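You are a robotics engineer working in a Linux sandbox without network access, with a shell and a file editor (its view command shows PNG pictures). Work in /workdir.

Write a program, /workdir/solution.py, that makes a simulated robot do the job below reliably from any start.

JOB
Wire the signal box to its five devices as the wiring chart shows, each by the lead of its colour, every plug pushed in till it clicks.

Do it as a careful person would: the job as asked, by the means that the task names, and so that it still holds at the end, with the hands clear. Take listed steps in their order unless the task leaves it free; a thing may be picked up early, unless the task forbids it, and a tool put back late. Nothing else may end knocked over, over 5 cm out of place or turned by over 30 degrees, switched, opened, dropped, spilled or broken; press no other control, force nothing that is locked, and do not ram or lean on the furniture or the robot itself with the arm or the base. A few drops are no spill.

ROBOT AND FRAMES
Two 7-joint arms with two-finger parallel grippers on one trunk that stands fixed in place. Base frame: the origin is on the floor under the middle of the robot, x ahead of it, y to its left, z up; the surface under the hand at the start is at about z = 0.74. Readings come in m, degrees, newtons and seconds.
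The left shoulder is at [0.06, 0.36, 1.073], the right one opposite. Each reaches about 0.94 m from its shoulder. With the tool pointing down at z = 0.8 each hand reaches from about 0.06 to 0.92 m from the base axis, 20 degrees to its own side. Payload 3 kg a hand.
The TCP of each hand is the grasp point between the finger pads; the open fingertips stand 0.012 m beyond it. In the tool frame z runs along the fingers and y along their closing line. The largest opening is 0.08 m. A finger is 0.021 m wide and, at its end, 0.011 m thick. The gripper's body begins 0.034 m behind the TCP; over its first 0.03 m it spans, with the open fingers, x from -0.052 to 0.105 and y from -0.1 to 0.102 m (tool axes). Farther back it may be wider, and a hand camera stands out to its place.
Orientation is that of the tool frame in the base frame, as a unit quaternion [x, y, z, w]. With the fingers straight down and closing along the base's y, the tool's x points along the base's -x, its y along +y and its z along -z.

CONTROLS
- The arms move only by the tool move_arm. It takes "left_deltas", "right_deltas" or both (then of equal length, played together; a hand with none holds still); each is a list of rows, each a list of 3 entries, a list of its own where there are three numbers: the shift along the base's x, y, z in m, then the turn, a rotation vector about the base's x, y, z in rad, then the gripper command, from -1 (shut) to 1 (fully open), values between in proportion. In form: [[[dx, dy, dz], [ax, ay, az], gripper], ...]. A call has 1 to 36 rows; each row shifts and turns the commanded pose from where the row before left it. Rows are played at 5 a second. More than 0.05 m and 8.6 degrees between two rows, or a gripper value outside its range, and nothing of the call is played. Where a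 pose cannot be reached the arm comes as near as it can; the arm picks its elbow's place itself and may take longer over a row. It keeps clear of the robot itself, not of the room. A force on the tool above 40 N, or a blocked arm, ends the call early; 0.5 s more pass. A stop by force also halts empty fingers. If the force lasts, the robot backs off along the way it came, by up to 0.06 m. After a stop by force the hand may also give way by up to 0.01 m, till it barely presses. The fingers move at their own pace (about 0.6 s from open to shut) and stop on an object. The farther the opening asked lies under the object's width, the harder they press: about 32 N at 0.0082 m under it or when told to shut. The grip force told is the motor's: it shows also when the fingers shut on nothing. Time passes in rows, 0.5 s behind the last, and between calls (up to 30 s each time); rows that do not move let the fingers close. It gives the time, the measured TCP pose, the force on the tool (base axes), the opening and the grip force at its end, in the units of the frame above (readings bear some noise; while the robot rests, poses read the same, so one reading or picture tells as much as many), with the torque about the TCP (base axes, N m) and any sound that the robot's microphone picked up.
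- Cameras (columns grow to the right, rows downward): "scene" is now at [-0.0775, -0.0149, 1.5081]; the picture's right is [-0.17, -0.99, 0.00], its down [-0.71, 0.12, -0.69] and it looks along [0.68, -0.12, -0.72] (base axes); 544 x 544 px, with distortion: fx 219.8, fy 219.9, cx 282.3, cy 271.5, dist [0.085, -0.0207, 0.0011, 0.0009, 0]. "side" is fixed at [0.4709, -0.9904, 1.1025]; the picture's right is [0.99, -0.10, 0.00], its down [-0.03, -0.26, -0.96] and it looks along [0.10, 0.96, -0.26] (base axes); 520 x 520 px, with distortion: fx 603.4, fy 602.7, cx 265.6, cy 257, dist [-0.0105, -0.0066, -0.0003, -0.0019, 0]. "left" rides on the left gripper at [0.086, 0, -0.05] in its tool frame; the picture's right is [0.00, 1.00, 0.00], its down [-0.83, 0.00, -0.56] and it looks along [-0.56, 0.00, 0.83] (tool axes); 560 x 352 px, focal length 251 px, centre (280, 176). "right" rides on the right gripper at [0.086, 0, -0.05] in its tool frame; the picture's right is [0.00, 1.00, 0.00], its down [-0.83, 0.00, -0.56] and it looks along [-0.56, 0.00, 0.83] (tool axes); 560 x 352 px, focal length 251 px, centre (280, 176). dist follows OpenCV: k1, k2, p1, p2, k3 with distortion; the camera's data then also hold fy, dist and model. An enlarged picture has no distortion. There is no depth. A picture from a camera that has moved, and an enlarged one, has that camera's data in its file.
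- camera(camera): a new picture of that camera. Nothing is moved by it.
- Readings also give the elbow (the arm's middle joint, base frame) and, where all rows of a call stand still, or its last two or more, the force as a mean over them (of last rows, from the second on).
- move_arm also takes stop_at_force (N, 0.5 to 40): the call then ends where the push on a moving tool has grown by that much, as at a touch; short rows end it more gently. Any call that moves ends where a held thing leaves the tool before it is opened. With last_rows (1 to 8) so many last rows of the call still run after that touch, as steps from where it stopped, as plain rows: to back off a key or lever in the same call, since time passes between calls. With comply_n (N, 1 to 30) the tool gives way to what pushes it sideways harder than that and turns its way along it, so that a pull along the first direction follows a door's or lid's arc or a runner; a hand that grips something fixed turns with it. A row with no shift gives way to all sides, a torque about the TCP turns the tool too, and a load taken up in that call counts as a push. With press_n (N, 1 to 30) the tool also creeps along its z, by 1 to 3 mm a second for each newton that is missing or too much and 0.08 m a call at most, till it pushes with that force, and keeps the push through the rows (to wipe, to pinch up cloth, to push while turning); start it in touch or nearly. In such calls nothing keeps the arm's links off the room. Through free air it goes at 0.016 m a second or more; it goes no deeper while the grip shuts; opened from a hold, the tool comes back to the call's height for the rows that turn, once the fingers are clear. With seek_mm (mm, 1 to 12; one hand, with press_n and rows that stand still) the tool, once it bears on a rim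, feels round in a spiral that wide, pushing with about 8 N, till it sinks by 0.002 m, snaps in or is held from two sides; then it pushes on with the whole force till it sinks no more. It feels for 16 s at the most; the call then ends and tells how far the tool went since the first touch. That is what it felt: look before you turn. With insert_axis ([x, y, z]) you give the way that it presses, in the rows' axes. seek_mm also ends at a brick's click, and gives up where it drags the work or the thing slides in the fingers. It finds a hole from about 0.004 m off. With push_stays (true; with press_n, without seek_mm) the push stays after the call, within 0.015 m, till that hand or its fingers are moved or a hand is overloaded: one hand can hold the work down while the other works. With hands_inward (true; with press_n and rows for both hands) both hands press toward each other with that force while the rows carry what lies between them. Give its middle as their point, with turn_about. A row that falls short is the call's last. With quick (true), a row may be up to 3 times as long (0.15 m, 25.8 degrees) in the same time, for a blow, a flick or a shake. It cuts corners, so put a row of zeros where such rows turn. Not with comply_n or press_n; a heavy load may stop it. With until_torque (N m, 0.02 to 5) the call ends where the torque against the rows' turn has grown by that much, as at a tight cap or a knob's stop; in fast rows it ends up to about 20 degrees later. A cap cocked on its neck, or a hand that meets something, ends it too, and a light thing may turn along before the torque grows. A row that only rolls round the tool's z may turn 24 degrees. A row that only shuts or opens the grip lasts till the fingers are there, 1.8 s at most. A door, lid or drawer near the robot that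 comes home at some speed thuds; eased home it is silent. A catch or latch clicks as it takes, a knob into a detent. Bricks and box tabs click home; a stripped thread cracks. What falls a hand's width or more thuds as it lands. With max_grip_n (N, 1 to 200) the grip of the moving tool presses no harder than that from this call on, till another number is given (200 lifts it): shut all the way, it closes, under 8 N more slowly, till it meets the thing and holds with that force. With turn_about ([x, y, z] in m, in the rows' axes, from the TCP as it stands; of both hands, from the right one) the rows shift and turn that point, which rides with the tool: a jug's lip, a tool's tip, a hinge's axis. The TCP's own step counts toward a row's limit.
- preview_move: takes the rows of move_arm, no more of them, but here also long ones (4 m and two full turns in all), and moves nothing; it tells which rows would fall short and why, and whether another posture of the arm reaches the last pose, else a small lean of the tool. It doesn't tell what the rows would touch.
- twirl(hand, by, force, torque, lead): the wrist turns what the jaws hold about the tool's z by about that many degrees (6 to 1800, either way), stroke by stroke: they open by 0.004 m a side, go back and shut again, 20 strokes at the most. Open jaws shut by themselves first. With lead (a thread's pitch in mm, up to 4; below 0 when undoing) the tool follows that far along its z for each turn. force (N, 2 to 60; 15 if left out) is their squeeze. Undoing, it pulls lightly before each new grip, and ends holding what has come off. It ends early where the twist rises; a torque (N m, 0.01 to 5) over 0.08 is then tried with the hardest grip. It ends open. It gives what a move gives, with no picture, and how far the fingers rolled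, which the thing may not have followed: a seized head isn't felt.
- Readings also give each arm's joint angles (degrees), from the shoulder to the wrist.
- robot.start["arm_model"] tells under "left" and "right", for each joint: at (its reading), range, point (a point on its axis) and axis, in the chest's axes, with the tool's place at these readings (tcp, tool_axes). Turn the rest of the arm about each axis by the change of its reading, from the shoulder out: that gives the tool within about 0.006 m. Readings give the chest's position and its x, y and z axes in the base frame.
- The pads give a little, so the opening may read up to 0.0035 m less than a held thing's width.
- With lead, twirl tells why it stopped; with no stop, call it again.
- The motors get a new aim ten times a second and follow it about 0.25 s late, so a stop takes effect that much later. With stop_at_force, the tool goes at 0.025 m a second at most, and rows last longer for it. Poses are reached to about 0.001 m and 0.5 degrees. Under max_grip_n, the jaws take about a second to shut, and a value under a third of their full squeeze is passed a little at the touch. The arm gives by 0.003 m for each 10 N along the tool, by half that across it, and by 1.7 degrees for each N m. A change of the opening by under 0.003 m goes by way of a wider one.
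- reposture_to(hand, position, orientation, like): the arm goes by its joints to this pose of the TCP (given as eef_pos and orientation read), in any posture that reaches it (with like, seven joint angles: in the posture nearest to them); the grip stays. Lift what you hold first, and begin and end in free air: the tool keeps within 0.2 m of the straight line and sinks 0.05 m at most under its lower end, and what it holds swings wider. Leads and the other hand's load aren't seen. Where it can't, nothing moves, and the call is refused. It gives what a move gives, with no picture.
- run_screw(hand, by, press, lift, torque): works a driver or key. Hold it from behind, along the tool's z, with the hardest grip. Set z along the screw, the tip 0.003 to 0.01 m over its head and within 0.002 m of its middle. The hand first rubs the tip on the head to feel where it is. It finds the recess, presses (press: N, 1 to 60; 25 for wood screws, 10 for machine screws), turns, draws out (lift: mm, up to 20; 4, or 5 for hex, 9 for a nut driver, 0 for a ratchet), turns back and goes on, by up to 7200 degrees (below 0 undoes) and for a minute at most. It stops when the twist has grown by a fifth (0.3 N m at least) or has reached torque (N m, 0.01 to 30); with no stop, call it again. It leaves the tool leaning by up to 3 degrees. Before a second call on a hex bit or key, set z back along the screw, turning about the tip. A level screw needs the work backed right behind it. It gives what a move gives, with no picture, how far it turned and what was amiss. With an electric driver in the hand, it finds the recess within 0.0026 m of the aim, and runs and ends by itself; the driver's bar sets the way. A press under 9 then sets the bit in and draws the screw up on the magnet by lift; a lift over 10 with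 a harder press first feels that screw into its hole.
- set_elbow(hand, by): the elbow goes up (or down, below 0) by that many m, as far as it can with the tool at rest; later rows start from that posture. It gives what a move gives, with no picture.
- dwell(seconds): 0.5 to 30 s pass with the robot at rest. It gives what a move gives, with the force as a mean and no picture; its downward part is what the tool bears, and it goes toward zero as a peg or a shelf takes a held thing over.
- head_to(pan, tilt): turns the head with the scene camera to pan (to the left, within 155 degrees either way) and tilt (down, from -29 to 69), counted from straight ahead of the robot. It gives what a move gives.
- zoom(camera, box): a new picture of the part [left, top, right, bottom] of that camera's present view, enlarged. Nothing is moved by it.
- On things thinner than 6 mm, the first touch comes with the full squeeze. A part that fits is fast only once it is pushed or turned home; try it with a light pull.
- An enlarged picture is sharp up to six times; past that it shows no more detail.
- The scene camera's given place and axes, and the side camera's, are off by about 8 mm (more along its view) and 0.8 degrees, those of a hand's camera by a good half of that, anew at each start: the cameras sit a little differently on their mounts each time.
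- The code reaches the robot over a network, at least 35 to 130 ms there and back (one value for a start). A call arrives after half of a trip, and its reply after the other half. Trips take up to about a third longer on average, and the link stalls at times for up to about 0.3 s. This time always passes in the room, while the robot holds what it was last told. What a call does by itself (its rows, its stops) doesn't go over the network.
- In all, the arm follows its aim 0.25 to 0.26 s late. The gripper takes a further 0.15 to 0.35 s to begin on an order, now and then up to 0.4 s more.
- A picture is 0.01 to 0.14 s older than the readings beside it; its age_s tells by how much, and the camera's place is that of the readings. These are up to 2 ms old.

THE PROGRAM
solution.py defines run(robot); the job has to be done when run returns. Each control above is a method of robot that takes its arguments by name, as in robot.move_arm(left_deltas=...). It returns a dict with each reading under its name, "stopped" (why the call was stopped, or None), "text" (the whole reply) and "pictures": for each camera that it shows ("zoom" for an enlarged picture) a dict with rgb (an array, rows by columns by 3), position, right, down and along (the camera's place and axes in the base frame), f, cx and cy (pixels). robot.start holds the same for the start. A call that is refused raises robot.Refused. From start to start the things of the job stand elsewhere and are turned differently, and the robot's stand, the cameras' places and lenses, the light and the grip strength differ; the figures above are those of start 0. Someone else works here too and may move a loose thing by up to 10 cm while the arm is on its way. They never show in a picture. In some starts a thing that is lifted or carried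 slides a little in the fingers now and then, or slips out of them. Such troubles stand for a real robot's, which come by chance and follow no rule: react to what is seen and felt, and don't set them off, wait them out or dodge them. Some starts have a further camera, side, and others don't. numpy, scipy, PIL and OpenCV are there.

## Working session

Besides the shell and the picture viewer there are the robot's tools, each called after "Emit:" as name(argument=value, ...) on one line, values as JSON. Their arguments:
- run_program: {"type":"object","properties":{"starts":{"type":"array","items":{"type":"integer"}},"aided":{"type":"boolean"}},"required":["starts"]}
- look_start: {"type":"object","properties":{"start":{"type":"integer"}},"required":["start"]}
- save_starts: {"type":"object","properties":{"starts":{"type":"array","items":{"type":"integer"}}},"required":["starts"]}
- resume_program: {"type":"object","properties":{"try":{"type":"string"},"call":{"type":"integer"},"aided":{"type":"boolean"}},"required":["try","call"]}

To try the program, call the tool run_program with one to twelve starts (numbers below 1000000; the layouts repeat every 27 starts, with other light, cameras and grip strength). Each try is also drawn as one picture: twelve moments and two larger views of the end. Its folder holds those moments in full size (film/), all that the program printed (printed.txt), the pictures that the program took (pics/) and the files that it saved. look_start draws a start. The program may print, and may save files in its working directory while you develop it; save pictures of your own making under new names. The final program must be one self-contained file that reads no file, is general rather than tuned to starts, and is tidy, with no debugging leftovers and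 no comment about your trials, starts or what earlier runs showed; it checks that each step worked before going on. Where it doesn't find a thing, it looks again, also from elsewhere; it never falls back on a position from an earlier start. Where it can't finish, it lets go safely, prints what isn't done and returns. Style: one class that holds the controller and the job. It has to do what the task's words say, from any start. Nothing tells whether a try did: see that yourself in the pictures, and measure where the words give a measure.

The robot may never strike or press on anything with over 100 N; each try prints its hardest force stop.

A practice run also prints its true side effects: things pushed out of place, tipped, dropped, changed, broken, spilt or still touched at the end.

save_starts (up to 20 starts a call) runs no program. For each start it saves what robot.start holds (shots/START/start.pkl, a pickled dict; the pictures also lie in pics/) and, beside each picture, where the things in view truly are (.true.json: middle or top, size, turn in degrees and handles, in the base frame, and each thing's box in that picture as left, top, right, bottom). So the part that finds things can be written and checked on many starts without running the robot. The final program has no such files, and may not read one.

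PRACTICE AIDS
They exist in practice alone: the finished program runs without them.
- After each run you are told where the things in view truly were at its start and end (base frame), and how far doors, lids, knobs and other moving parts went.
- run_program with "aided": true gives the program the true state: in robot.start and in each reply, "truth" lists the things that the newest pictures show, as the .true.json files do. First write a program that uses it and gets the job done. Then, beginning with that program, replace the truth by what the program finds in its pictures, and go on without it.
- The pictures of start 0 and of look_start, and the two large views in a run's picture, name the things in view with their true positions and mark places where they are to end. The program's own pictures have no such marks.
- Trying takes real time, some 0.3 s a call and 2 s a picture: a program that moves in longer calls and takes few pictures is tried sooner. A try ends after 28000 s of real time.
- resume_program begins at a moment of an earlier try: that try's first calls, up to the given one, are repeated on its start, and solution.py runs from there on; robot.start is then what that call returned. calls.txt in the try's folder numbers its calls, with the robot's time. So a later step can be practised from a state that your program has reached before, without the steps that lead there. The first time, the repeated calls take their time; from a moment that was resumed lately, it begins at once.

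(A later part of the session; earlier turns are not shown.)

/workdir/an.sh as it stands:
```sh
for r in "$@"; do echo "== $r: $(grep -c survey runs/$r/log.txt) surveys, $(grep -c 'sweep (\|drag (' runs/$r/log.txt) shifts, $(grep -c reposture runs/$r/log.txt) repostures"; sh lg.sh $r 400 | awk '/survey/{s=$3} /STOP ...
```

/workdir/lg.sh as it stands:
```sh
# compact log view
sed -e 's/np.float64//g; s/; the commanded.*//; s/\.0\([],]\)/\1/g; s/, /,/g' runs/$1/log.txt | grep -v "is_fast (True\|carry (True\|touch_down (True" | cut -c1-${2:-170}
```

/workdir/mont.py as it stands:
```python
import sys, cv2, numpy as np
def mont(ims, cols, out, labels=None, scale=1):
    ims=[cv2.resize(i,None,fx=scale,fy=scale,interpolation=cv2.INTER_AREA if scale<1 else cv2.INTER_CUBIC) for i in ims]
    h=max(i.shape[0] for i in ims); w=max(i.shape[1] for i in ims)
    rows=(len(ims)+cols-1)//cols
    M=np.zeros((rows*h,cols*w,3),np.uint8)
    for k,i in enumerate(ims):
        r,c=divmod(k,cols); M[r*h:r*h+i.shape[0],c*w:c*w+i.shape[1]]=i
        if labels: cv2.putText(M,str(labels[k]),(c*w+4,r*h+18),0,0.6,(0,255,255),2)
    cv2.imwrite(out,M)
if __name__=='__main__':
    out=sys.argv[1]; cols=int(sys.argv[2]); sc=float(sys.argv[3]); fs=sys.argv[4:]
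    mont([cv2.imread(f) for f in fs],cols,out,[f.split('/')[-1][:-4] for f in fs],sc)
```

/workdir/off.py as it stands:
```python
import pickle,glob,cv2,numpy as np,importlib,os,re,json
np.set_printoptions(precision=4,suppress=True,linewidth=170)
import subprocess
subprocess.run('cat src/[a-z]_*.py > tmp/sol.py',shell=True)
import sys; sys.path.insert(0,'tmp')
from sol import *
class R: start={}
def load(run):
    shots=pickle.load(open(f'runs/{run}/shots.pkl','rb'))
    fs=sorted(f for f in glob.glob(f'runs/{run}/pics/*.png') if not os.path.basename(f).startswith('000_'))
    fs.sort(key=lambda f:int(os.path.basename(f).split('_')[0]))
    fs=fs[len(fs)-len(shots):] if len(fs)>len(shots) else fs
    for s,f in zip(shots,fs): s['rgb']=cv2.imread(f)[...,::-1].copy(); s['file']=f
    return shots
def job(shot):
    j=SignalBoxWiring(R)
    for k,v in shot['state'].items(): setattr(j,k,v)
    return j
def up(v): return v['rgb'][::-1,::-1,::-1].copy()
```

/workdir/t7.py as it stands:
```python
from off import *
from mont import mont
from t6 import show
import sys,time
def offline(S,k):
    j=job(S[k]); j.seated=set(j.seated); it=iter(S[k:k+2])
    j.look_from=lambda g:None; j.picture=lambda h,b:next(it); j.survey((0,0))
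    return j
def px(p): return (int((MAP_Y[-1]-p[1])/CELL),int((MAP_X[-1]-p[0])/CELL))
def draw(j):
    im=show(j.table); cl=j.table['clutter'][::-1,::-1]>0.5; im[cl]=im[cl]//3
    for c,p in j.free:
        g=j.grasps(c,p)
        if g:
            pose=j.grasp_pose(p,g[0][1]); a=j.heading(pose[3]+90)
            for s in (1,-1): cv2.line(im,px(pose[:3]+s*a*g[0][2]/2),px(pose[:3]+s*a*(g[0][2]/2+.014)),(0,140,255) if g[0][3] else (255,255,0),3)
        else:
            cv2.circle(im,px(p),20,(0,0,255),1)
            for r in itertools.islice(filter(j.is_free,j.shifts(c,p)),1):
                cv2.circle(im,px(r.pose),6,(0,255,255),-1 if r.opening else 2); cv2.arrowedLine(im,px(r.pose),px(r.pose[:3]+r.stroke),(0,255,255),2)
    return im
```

```bash
cd /workdir && cat v.py; sh lg.sh 025_start94 400 | grep survey | sed -n '1,12p' | cut -c1-330; sh lg.sh 025_start94 150 | sed -n '121,175p'
```

```text
# v.py run idx...   survey idx -> both views side by side (upright); other idx -> the picture.  m<idx> -> map with plan
from off import *
from mont import mont
from t7 import offline,draw
import sys
ims=[];labs=[]
for a in sys.argv[1:]:
    if 'start' in a: S=load(a); continue
    if a[0]=='m':
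        k=int(a[1:]); ims.append(cv2.resize(draw(offline(S,k))[:,100:1100],(560,246),interpolation=cv2.INTER_AREA))
    else: ims.append(up(S[int(a)]))
    labs.append(a)
mont(ims,min(3,len(ims)),'tmp/a.png',labs)
  64.4 survey #19 seated 0 doubt 0 g(-251,-224,-91) g(-243,298,89) y(-62,-307,-90) y(-41,213,87) w(-172,-319,-86) w(-211,201,96) b(-41,-381,-87) b(-79,130,116) r(-19,-219,-57) r(-143,281,102)
  95.2 survey #21 seated 0 doubt 0 g(-251,-224,-91) g(-243,297,89) y(-89,-299,-63) y(-45,203,81) w(-172,-318,-86) w(-211,200,95) b(-46,-372,-66) b(-83,128,100) r(-100,-220,-55) r(-148,279,106)
 122.7 survey #23 seated 0 doubt 0 g(-251,-223,-91) g(-243,298,89) y(-89,-300,-63) y(-105,209,75) w(-172,-319,-86) w(-211,201,96) b(-46,-373,-66) b(-129,135,87) r(-100,-221,-57) r(-151,281,98)
 152.8 survey #25 seated 0 doubt 0 g(-251,-223,-91) g(-243,298,90) y(-118,-309,-88) y(-105,206,80) w(-171,-319,-85) w(-210,202,96) b(-106,-403,-84) b(-130,119,93) r(-97,-229,-60) r(-150,281,96)
 184.7 survey #28 seated 0 doubt 0 g(-251,-224,-92) g(-243,298,90) y(-122,-309,-88) y(-105,206,80) w(-172,-319,-86) w(-211,201,96) b(-107,-403,-85) b(-131,119,91) r(-98,-229,-60) r(-151,280,96)
 234.2 survey #31 seated 0 doubt 0 g(-251,-224,-91) g(-243,298,89) y(-133,-327,-102) y(-107,191,84) w(-171,-319,-85) w(-211,201,96) b(-39,-354,-19) b(-123,108,93) r(-85,-237,-86) r(-151,280,94)
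 268.7 survey #34 seated 0 doubt 0 g(-251,-224,-91) g(-243,298,90) y(-133,-327,-102) y(-107,191,85) w(-172,-319,-85) w(-210,202,95) b(-39,-354,-19) b(-121,108,93) r(-85,-237,-87) r(-151,281,94)
 324.7 survey #37 seated 1 doubt 0 g(-251,-223,-91) g(-243,298,89) y(-153,-126,-83) y(-11,238,-63) w(-172,-318,-85) w(-211,202,96) b(-95,-165,-51) r(-141,14,-82) r(-147,49,96)
 381.6 survey #40 seated 2 doubt 0 MISSING g(-251,-224,-91) g(-243,297,90) y(-153,-127,-84) y(-10,236,-61) w(-171,-319,-86) w(-211,200,96) r(-141,14,-81)
 439.3 survey #43 seated 3 doubt 0 g(-251,-224,-91) g(-243,298,89) y(-81,165,27) w(-172,-319,-86) w(-211,201,96) r(-138,24,-87) r(-142,60,90)
 492.8 survey #46 seated 4 doubt 0 MISSING g(-251,-223,-91) g(-243,298,89) w(-172,-319,-85) w(-211,201,96) r(-118,27,-92)
 545.4 survey #49 seated 5 doubt 0 MISSING g(-252,-224,-91) g(-243,298,89) w(-210,91,90) r(-118,28,-92)
1040.1 reposture ('right',[-140,-270,310,0,0,-18],[71,20,-72,109,19,84,-8])
1040.1 survey #84 seated 9 doubt 9 MISSING 
1047.1 survey #86 seated 9 doubt 9 MISSING 
1053.4 reposture ('left',[-100,90,310,0,0,-18],[161,-44,-116,81,-26,92,45])
1053.4 survey #88 seated 9 doubt 9 MISSING 
1063.5 reposture ('left',[-260,150,310,0,0,-18],[92,-8,-62,124,2,75,30])
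1065.9 reposture ('right',[-260,-250,310,0,0,-18],[123,28,-119,132,23,82,-10])
1065.9 survey #90 seated 9 doubt 9 MISSING 
1085.6    STOP ['draw','drag','try_shift'] 4.9 the force on the tool changed by as much as was asked
1087.9 drag ('left',[-121.3,327.2,12,-75.2,0,0],[-0,-55.9,0])
1092.5 stir True
1099.1 reposture ('right',[-140,-270,310,0,0,-18],[71,20,-72,109,18,83,-8])
1099.1 survey #92 seated 9 doubt 9 MISSING 
1107.9 reposture ('left',[-210,250,310,0,0,-18],[108,19,-98,121,21,81,0])
1107.9 survey #94 seated 9 doubt 9 MISSING 
1115.3 reposture ('left',[-100,90,310,0,0,-18],[161,-44,-116,82,-26,92,45])
1115.3 survey #96 seated 9 doubt 9 MISSING 
1122.9 reposture ('left',[-260,150,310,0,0,-18],[91,-8,-62,124,2,75,30])
1125.6 reposture ('right',[-260,-250,310,0,0,-18],[124,27,-120,132,22,82,-9])
1125.6 survey #98 seated 9 doubt 9 r(-66,-10,40)
1144.5    STOP ['draw','sweep','try_shift'] 5.1 the force on the tool changed by as much as was asked
1145.3 sweep ('left',[-89.5,146.4,15.6,0,0,30],[-103.2,0,0])
1154.1 reposture ('right',[-140,-270,310,0,0,-18],[71,20,-72,109,18,84,-8])
1154.1 survey #100 seated 9 doubt 9 MISSING 
1161.9 reposture ('left',[-210,250,310,0,0,-18],[108,19,-98,121,21,82,-1])
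1161.9 survey #102 seated 9 doubt 9 MISSING 
1166.3 reposture ('right',[-100,-190,310,0,0,-18],[140,-31,-116,96,-21,87,29])
1166.3 survey #104 seated 9 doubt 9 MISSING 
1175.7 reposture ('right',[-260,-250,310,0,0,-18],[123,27,-119,132,23,82,-10])
1175.7 survey #106 seated 9 doubt 9 MISSING 
1186.2 touch_down (False,'dz 45.9',0)
1186.2 drag ('left',[-135.3,351,12,-0.6,0,0],[25.6,-44.3,0])
1189.3 stir True
1193.6 reposture ('right',[-140,-270,310,0,0,-18],[71,20,-72,109,18,84,-8])
1193.6 survey #108 seated 9 doubt 9 MISSING 
1201.2 reposture ('left',[-210,250,310,0,0,-18],[108,19,-99,121,21,81,0])
1201.2 survey #110 seated 9 doubt 9 MISSING 
1207.4 reposture ('left',[-100,90,310,0,0,-18],[162,-44,-117,81,-26,92,45])
1207.4 survey #112 seated 9 doubt 9 MISSING 
1217.0 reposture ('left',[-260,150,310,0,0,-18],[90,-8,-60,124,2,75,30])
1219.5 reposture ('right',[-260,-250,310,0,0,-18],[123,27,-119,132,23,82,-10])
1219.5 survey #114 seated 9 doubt 9 MISSING 
1233.0 touch_down (False,'dz 5.6',0)
1236.3    STOP ['draw','drag','try_shift'] 0.9 the held thing left the tool
1238.8 drag ('left',[-113.7,336.1,12,-71.5,0,0],[-0,-54.6,0])
1243.3 stir True
1248.5 reposture ('right',[-140,-270,310,0,0,-18],[71,20,-72,109,18,83,-8])
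1248.5 survey #116 seated 9 doubt 9 MISSING 
1257.0 reposture ('left',[-210,250,310,0,0,-18],[108,19,-98,121,21,82,0])
1257.0 survey #118 seated 9 doubt 9 MISSING 
1263.5 reposture ('left',[-100,90,310,0,0,-18],[161,-44,-116,82,-26,92,45])
1263.5 survey #120 seated 9 doubt 9 MISSING 
1272.1 reposture ('left',[-260,150,310,0,0,-18],[92,-8,-62,124,2,75,30])
1274.8 reposture ('right',[-260,-250,310,0,0,-18],[123,27,-119,132,23,82,-10])
1274.8 survey #122 seated 9 doubt 9 MISSING 
```

```bash
cd /workdir && python3 v.py 025_start94 43 46 68 74
```

```text
(no output)
```

View /workdir/tmp/a.png

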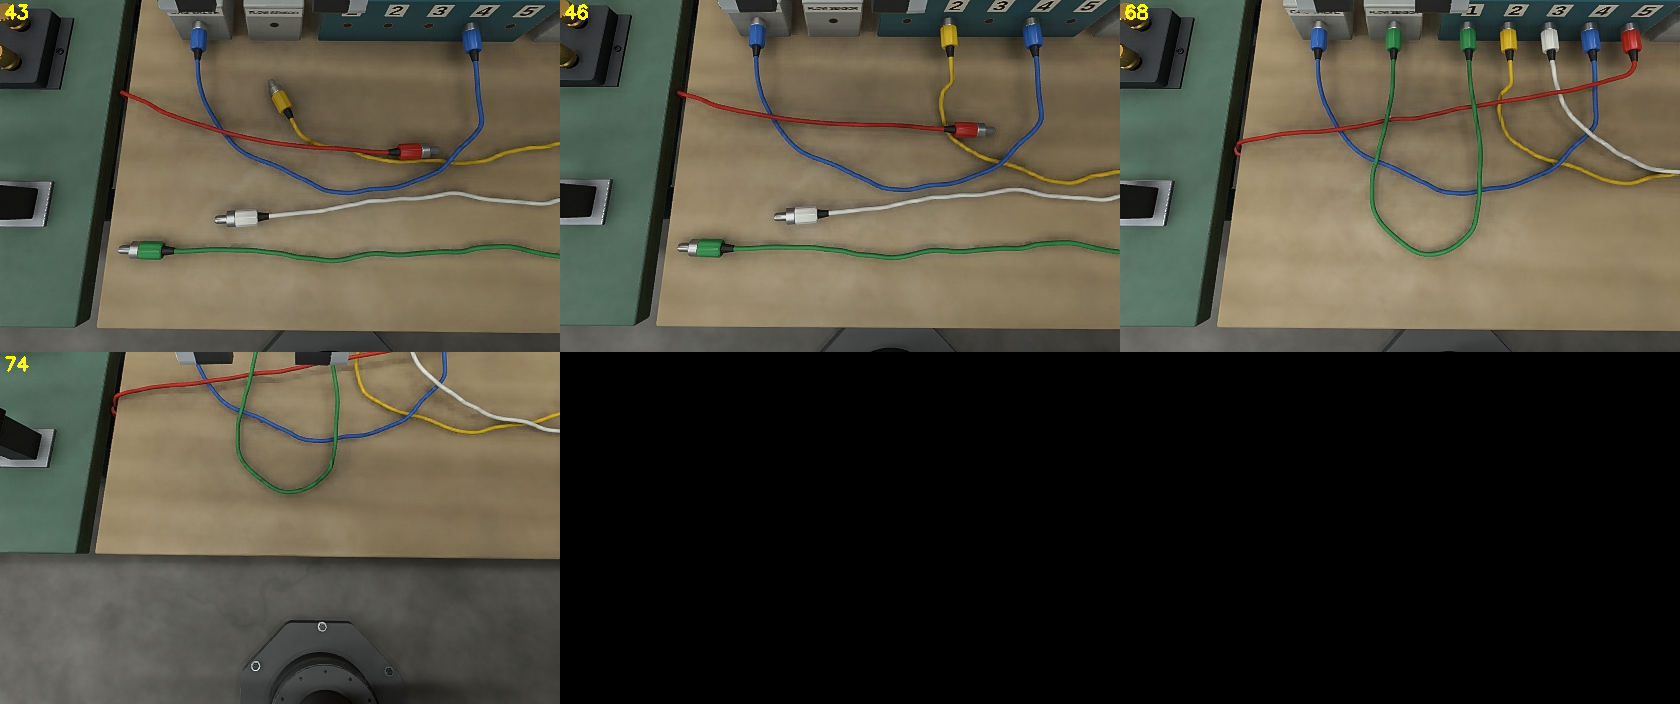

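```bash
cd /workdir && python3 v.py 025_start94 34 35 37 38 19 20
```

```text
(no output)
```

View /workdir/tmp/a.png

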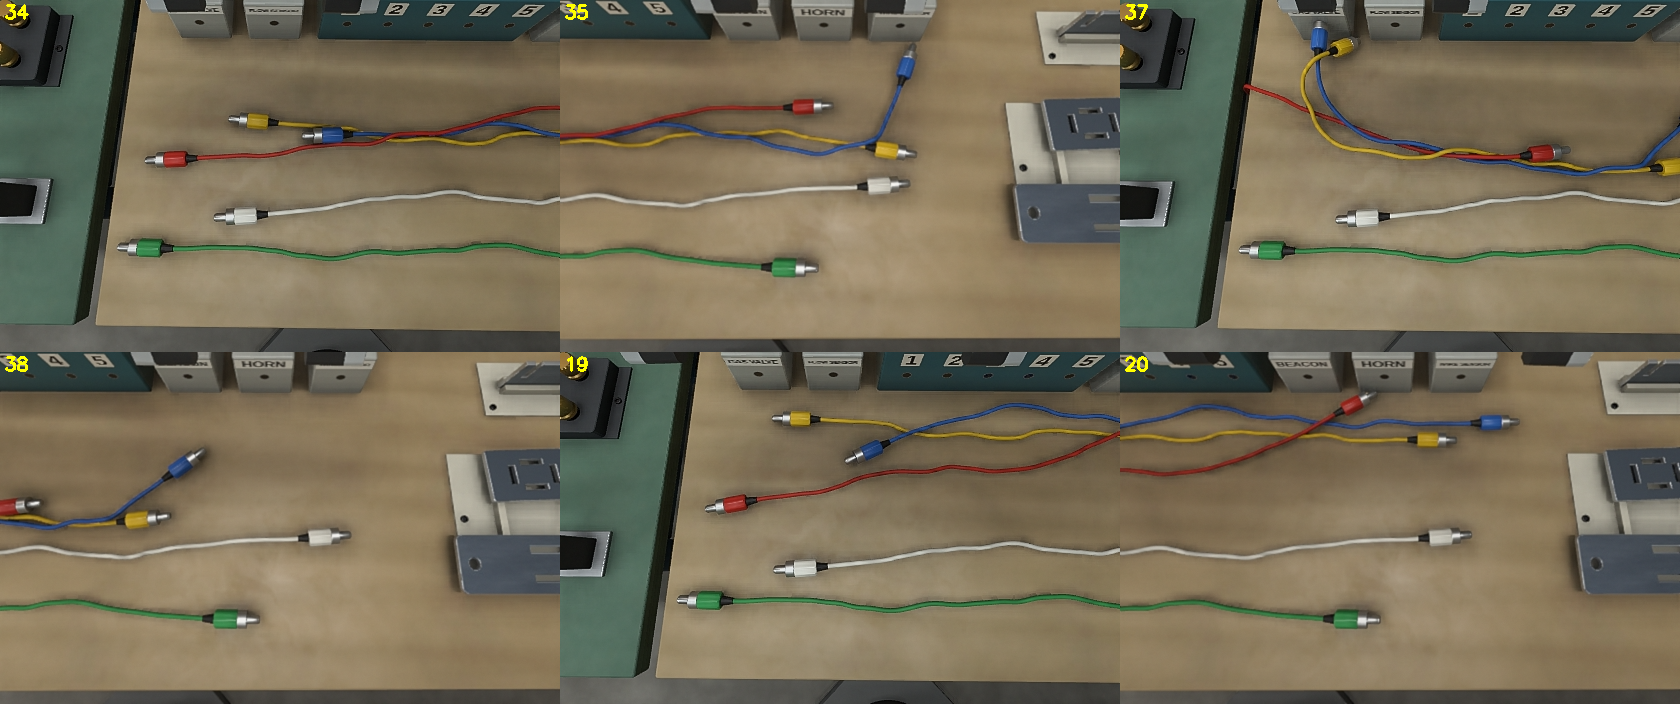

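```bash
cd /workdir && for p in 018 020 021 025; do echo "run $p: seek True $(cat runs/${p}_*/log.txt | grep -c "press (True, 'seek")  seek False $(cat runs/${p}_*/log.txt | grep -c "press (False, 'seek") comply True $(cat runs/${p}_*/log.txt | grep -c "press (True, 'comply") push_home True $(cat runs/${p}_*/log.txt | grep -c "push_home (True") False $(cat runs/${p}_*/log.txt | grep -c "push_home (False") anew $(cat runs/${p}_*/log.txt | grep -c "press_anew (True")/$(cat runs/${p}_*/log.txt | grep -c "press_anew") pickfail $(cat runs/${p}_*/log.txt | grep "pick_up" | grep -c False)/$(cat runs/${p}_*/log.txt | grep -c "pick_up") carryfail $(cat runs/${p}_*/log.txt | grep -c "carry (False")"; done; sh an.sh 025_start81 025_start86 025_start107 | grep -v "press_again.*True,False\|move not ok travel" | cut -c1-140
```

```text
run 018: seek True 67  seek False 5 comply True 3 push_home True 70 False 1 anew 0/0 pickfail 2/75 carryfail 2
run 020: seek True 67  seek False 3 comply True 3 push_home True 70 False 1 anew 0/0 pickfail 0/72 carryfail 1
run 021: seek True 108  seek False 13 comply True 2 push_home True 110 False 6 anew 0/0 pickfail 4/124 carryfail 4
run 025: seek True 110  seek False 14 comply True 9 push_home True 119 False 3 anew 1/5 pickfail 10/144 carryfail 12
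== 025_start81: 27 surveys, 10 shifts, 9 repostures
#21 109.2 STOP ['draw','sweep','try_shift'] 1.1 the force on the tool changed by as much as was asked
#41 448.0 STOP ['feel','touch_down','sweep'] 0.7 the force on the tool passed its limit at 40 N (the readings are from 
#45 522.6 pick_up ([0.1,0,0.044,0.001],False,0.044)
#63 840.4 STOP ['draw','sweep','try_shift'] 4.7 the force on the tool changed by as much as was asked
#65 873.2 STOP ['draw','carry','plug_in'] 3.8 the force on the tool changed by as much as was asked
#65 873.2 carry (False,0.0155,[3.2,-1.1,-1.8])
#65 881.1 lay_down ('right',[-113,-342.8,16.9,-18,0.4,25.2])
#68 913.0 STOP ['draw','drag','try_shift'] 5.2 the force on the tool changed by as much as was asked
#70 946.0 pick_up ([3.6,0,0.034,0.005],False,0.0341)
#73 975.4 STOP ['draw','carry','plug_in'] 1.4 the force on the tool changed by as much as was asked
#73 975.4 HEARD ['draw','carry','plug_in'] thud
#73 975.4 carry (False,0.0059,[-0.2,-0,-1])
#73 977.1 carry (False,0.0058,[-0.5,-0.3,-0.9])
#73 980.4 STOP ['feel','lay_down','plug_in'] 2.5 the force on the tool changed by as much as was asked
#73 981.5 lay_down ('right',[-131.1,-325.3,21.5,-15.9,-0,25])
#76 1011.3 STOP ['draw','carry','plug_in'] 4.8 the force on the tool changed by as much as was asked
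#76 1011.3 carry (False,0.015,[3.5,-1.8,-2.7])
#76 1018.2 lay_down ('right',[-111.3,-327.2,21.7,-16.7,0.2,25])
#79 1047.1 STOP ['draw','carry','plug_in'] 6.6 the force on the tool changed by as much as was asked
#79 1047.1 carry (False,0.0153,[6,-0.4,-2.6])
#79 1053.4 lay_down ('right',[-113.3,-324.6,23.6,-1.6,0,25])
== 025_start86: 25 surveys, 9 shifts, 7 repostures
#30 267.3 STOP ['draw','sweep','try_shift'] 2.8 the force on the tool changed by as much as was asked
#46 544.0 close_look ('left','red',[-130.4,195.5,8.5,63,0],False)
#46 544.0 pick_up ([2.8,0,0.034,0.001],False,0.0341)
#51 601.9 STOP ['draw','carry','plug_in'] 4.4 the force on the tool changed by as much as was asked
#51 601.9 carry (False,0.0151,[2.6,3.2,-1.4])
#51 607.5 lay_down ('left',[-131,153,23.4,96.7,0.2,25.2])
#60 715.5 survey #60 seated 7 doubt 5 MISSING g(-271,-297,-91) g(-262,225,90)
#68 880.6 STOP ['draw','carry','plug_in'] 5.0 the force on the tool changed by as much as was asked
#68 880.6 carry (False,0.0153,[3.3,3.7,-0.8])
#68 886.1 STOP ['feel','lay_down','plug_in'] 2.1 the force on the tool changed by as much as was asked
#68 887.6 lay_down ('left',[-169.2,159.2,24.6,44,-0.3,25.2])
#71 904.2 close_look ('left','red',[-169.3,159.4,8.5,42,0],False)
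#71 904.2 pick_up ([4.24,-24,0.045,0.001],False,0.0451)
#76 958.1 pick_up ([1.6,0,0.034,0.005],False,0.0337)
== 025_start107: 23 surveys, 11 shifts, 6 repostures
#21 115.1 STOP ['draw','sweep','try_shift'] 0.7 the force on the tool changed by as much as was asked
#25 167.0 STOP ['feel','sweep','try_shift'] 1.2 the force on the tool changed by as much as was asked
#42 455.2 STOP ['feel','drag','try_shift'] 1.8 the force on the tool changed by as much as was asked
#44 493.0 STOP ['draw','sweep','try_shift'] 4.6 the force on the tool changed by as much as was asked
#46 526.5 STOP ['draw','drag','try_shift'] 5.8 the force on the tool changed by as much as was asked
#46 528.3 STOP ['feel','drag','try_shift'] 6.0 the force on the tool changed by as much as was asked
#48 556.6 STOP ['jaws','pick_up','plug_in'] 19.2 the force on the tool passed its limit at 40 N (the readings are from 
#48 558.7 pick_up ([3.6,0,0.034,0.005],False,0.0336)
#48 561.8 move not ok draw {'right': [-2.7,-5.3,-8.1,-0,-0.6,0.4]} [[101,58,-64,119,39,50,89]]
```

```bash
cd /workdir && sh lg.sh 025_start81 170 | sed -n '/^ 8[0-9][0-9]/,$p' | grep -v "press (\|press_again\|reposture" | head -50; python3 v.py 025_start81 63 64 66 71 74 80
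```

```text
 810.8 push_home (True,(0.092),[-1.7,1.1,1.2,-0.2,-0.1,-2],0.0151,[64,72,-44])
 821.5 survey #63 seated 9 doubt 0 r(-79,-337,-34)
 840.4    STOP ['draw','sweep','try_shift'] 4.7 the force on the tool changed by as much as was asked
 841.3 sweep ('right',[-110.2,-297.3,14.9,30,0,20],[-75.6,-43.7,0])
 852.0 survey #65 seated 9 doubt 9 r(-109,-345,-43)
 860.3 close_look ('right','red',[-110,-345.3,8.5,316.5,0],[-0.4,0.3,0,1.5,0])
 867.9 pick_up ([3.44,24,0.045,0.001],[-29.6,-0,23.2],0.0155)
 873.2    STOP ['draw','carry','plug_in'] 3.8 the force on the tool changed by as much as was asked
 873.2 carry (False,0.0155,[3.2,-1.1,-1.8])
 881.1 lay_down ('right',[-113,-342.8,16.9,-18,0.4,25.2])
 892.3 survey #68 seated 9 doubt 9 r(-107,-340,-24)
 913.0    STOP ['draw','drag','try_shift'] 5.2 the force on the tool changed by as much as was asked
 915.9 drag ('right',[-171.2,-310.5,12,-30.4,0,0],[-65.4,-37.8,0])
 923.7 survey #70 seated 9 doubt 9 r(-126,-322,0)
 932.9 close_look ('right','red',[-126.3,-323,8.5,0.8,0],[-0.2,-1,0,-0.7,0])
 946.0 pick_up ([3.6,0,0.034,0.005],False,0.0341)
 953.5 survey #73 seated 9 doubt 9 r(-126,-324,-3)
 963.9 close_look ('right','red',[-127,-325,8.5,-3.8,0],[-0,-0.5,0,0,0])
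 971.5 pick_up ([4.56,-12,0.039,0.005],[-28.5,0,27.6],0.0153)
 975.4    STOP ['draw','carry','plug_in'] 1.4 the force on the tool changed by as much as was asked
 975.4    HEARD ['draw','carry','plug_in'] thud
 975.4 carry (False,0.0059,[-0.2,-0,-1])
 977.1 carry (False,0.0058,[-0.5,-0.3,-0.9])
 980.4    STOP ['feel','lay_down','plug_in'] 2.5 the force on the tool changed by as much as was asked
 981.5 lay_down ('right',[-131.1,-325.3,21.5,-15.9,-0,25])
 988.9 survey #76 seated 9 doubt 9 r(-107,-328,-16)
 998.9 close_look ('right','red',[-107.7,-328.1,8.5,343.5,0],[0.1,-0.6,0,0,0])
1006.5 pick_up ([3.6,0,0.034,0.005],[-28.3,-0,27.7],0.015)
1011.3    STOP ['draw','carry','plug_in'] 4.8 the force on the tool changed by as much as was asked
1011.3 carry (False,0.015,[3.5,-1.8,-2.7])
1018.2 lay_down ('right',[-111.3,-327.2,21.7,-16.7,0.2,25])
1025.9 survey #79 seated 9 doubt 9 r(-110,-324,-12)
1035.8 close_look ('right','red',[-110.6,-324.2,8.5,348,0],[0.9,-0.7,0,-1.5,0])
1043.6 pick_up ([4.56,12,0.039,0.005],[-27.2,0,29.3],0.0154)
1047.1    STOP ['draw','carry','plug_in'] 6.6 the force on the tool changed by as much as was asked
1047.1 carry (False,0.0153,[6,-0.4,-2.6])
1053.4 lay_down ('right',[-113.3,-324.6,23.6,-1.6,0,25])
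1064.2 survey #82 seated 9 doubt 9 r(-109,-321,-1)
1088.4 drag ('right',[-208.9,-292.6,12,-35.1,0,0],[-80.5,0,0])
1096.2 survey #84 seated 9 doubt 9 r(-182,-308,8)
1106.2 close_look ('right','red',[-182,-308.6,8.5,8.9,0],[-0.8,-1.1,0,0,0])
1114.1 pick_up ([1.76,12,0.039,0.001],[-30.4,0,22.1],0.0151)
1141.9 push_home (True,(-0.1747),[-1.9,0.8,0.8,-0.2,0.4,-1.9],0.0151,[48,54,-33])
1150.4 survey #87 seated 10 doubt 9 
```

View /workdir/tmp/a.png

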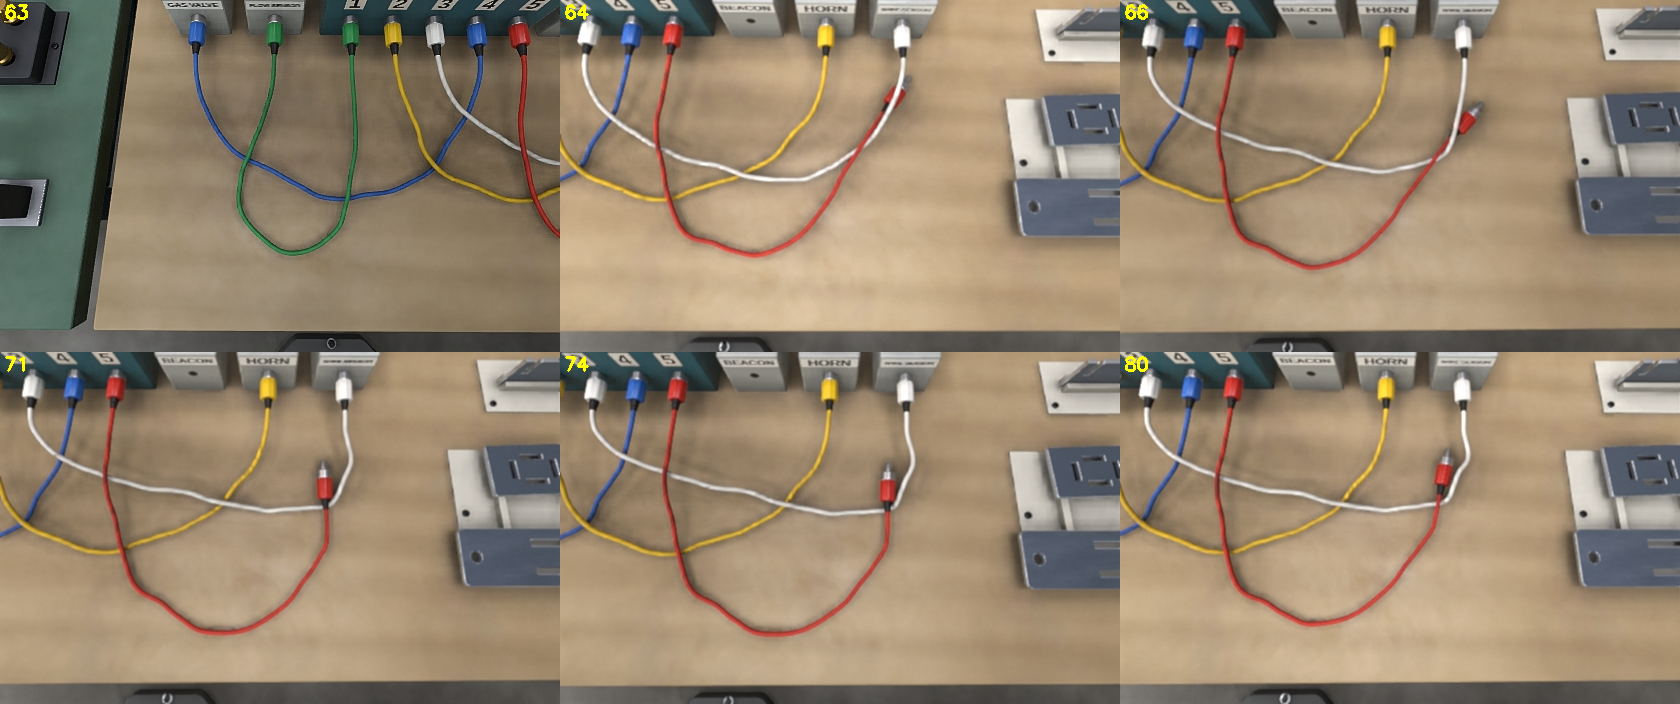

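```bash
cd /workdir && cat off.py t7.py | head -70; cat > t17.py <<'E'
from off import *
from t7 import offline
from mont import mont
import sys
ims=[]
for run,k in (('025_start94',43),('025_start94',68),('025_start81',63),('025_start107',19)):
    S=load(run); j=offline(S,k); t=j.table
    im=np.dstack([t['red'],t['green'],t['clutter']])
    ims.append((im[::-1,::-1]*255).clip(0,255).astype(np.uint8)[:,:840].copy())
mont(ims,2,'tmp/a.png',['']*4)
E
python3 t17.py
```

```text
import pickle,glob,cv2,numpy as np,importlib,os,re,json
np.set_printoptions(precision=4,suppress=True,linewidth=170)
import subprocess
subprocess.run('cat src/[a-z]_*.py > tmp/sol.py',shell=True)
import sys; sys.path.insert(0,'tmp')
from sol import *
class R: start={}
def load(run):
    shots=pickle.load(open(f'runs/{run}/shots.pkl','rb'))
    fs=sorted(f for f in glob.glob(f'runs/{run}/pics/*.png') if not os.path.basename(f).startswith('000_'))
    fs.sort(key=lambda f:int(os.path.basename(f).split('_')[0]))
    fs=fs[len(fs)-len(shots):] if len(fs)>len(shots) else fs
    for s,f in zip(shots,fs): s['rgb']=cv2.imread(f)[...,::-1].copy(); s['file']=f
    return shots
def job(shot):
    j=SignalBoxWiring(R)
    for k,v in shot['state'].items(): setattr(j,k,v)
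    return j
def up(v): return v['rgb'][::-1,::-1,::-1].copy()
from off import *
from mont import mont
from t6 import show
import sys,time
def offline(S,k):
    j=job(S[k]); j.seated=set(j.seated); it=iter(S[k:k+2])
    j.look_from=lambda g:None; j.picture=lambda h,b:next(it); j.survey((0,0))
    return j
def px(p): return (int((MAP_Y[-1]-p[1])/CELL),int((MAP_X[-1]-p[0])/CELL))
def draw(j):
    im=show(j.table); cl=j.table['clutter'][::-1,::-1]>0.5; im[cl]=im[cl]//3
    for c,p in j.free:
        g=j.grasps(c,p)
        if g:
            pose=j.grasp_pose(p,g[0][1]); a=j.heading(pose[3]+90)
            for s in (1,-1): cv2.line(im,px(pose[:3]+s*a*g[0][2]/2),px(pose[:3]+s*a*(g[0][2]/2+.014)),(0,140,255) if g[0][3] else (255,255,0),3)
        else:
            cv2.circle(im,px(p),20,(0,0,255),1)
            for r in itertools.islice(filter(j.is_free,j.shifts(c,p)),1):
                cv2.circle(im,px(r.pose),6,(0,255,255),-1 if r.opening else 2); cv2.arrowedLine(im,px(r.pose),px(r.pose[:3]+r.stroke),(0,255,255),2)
    return im
```

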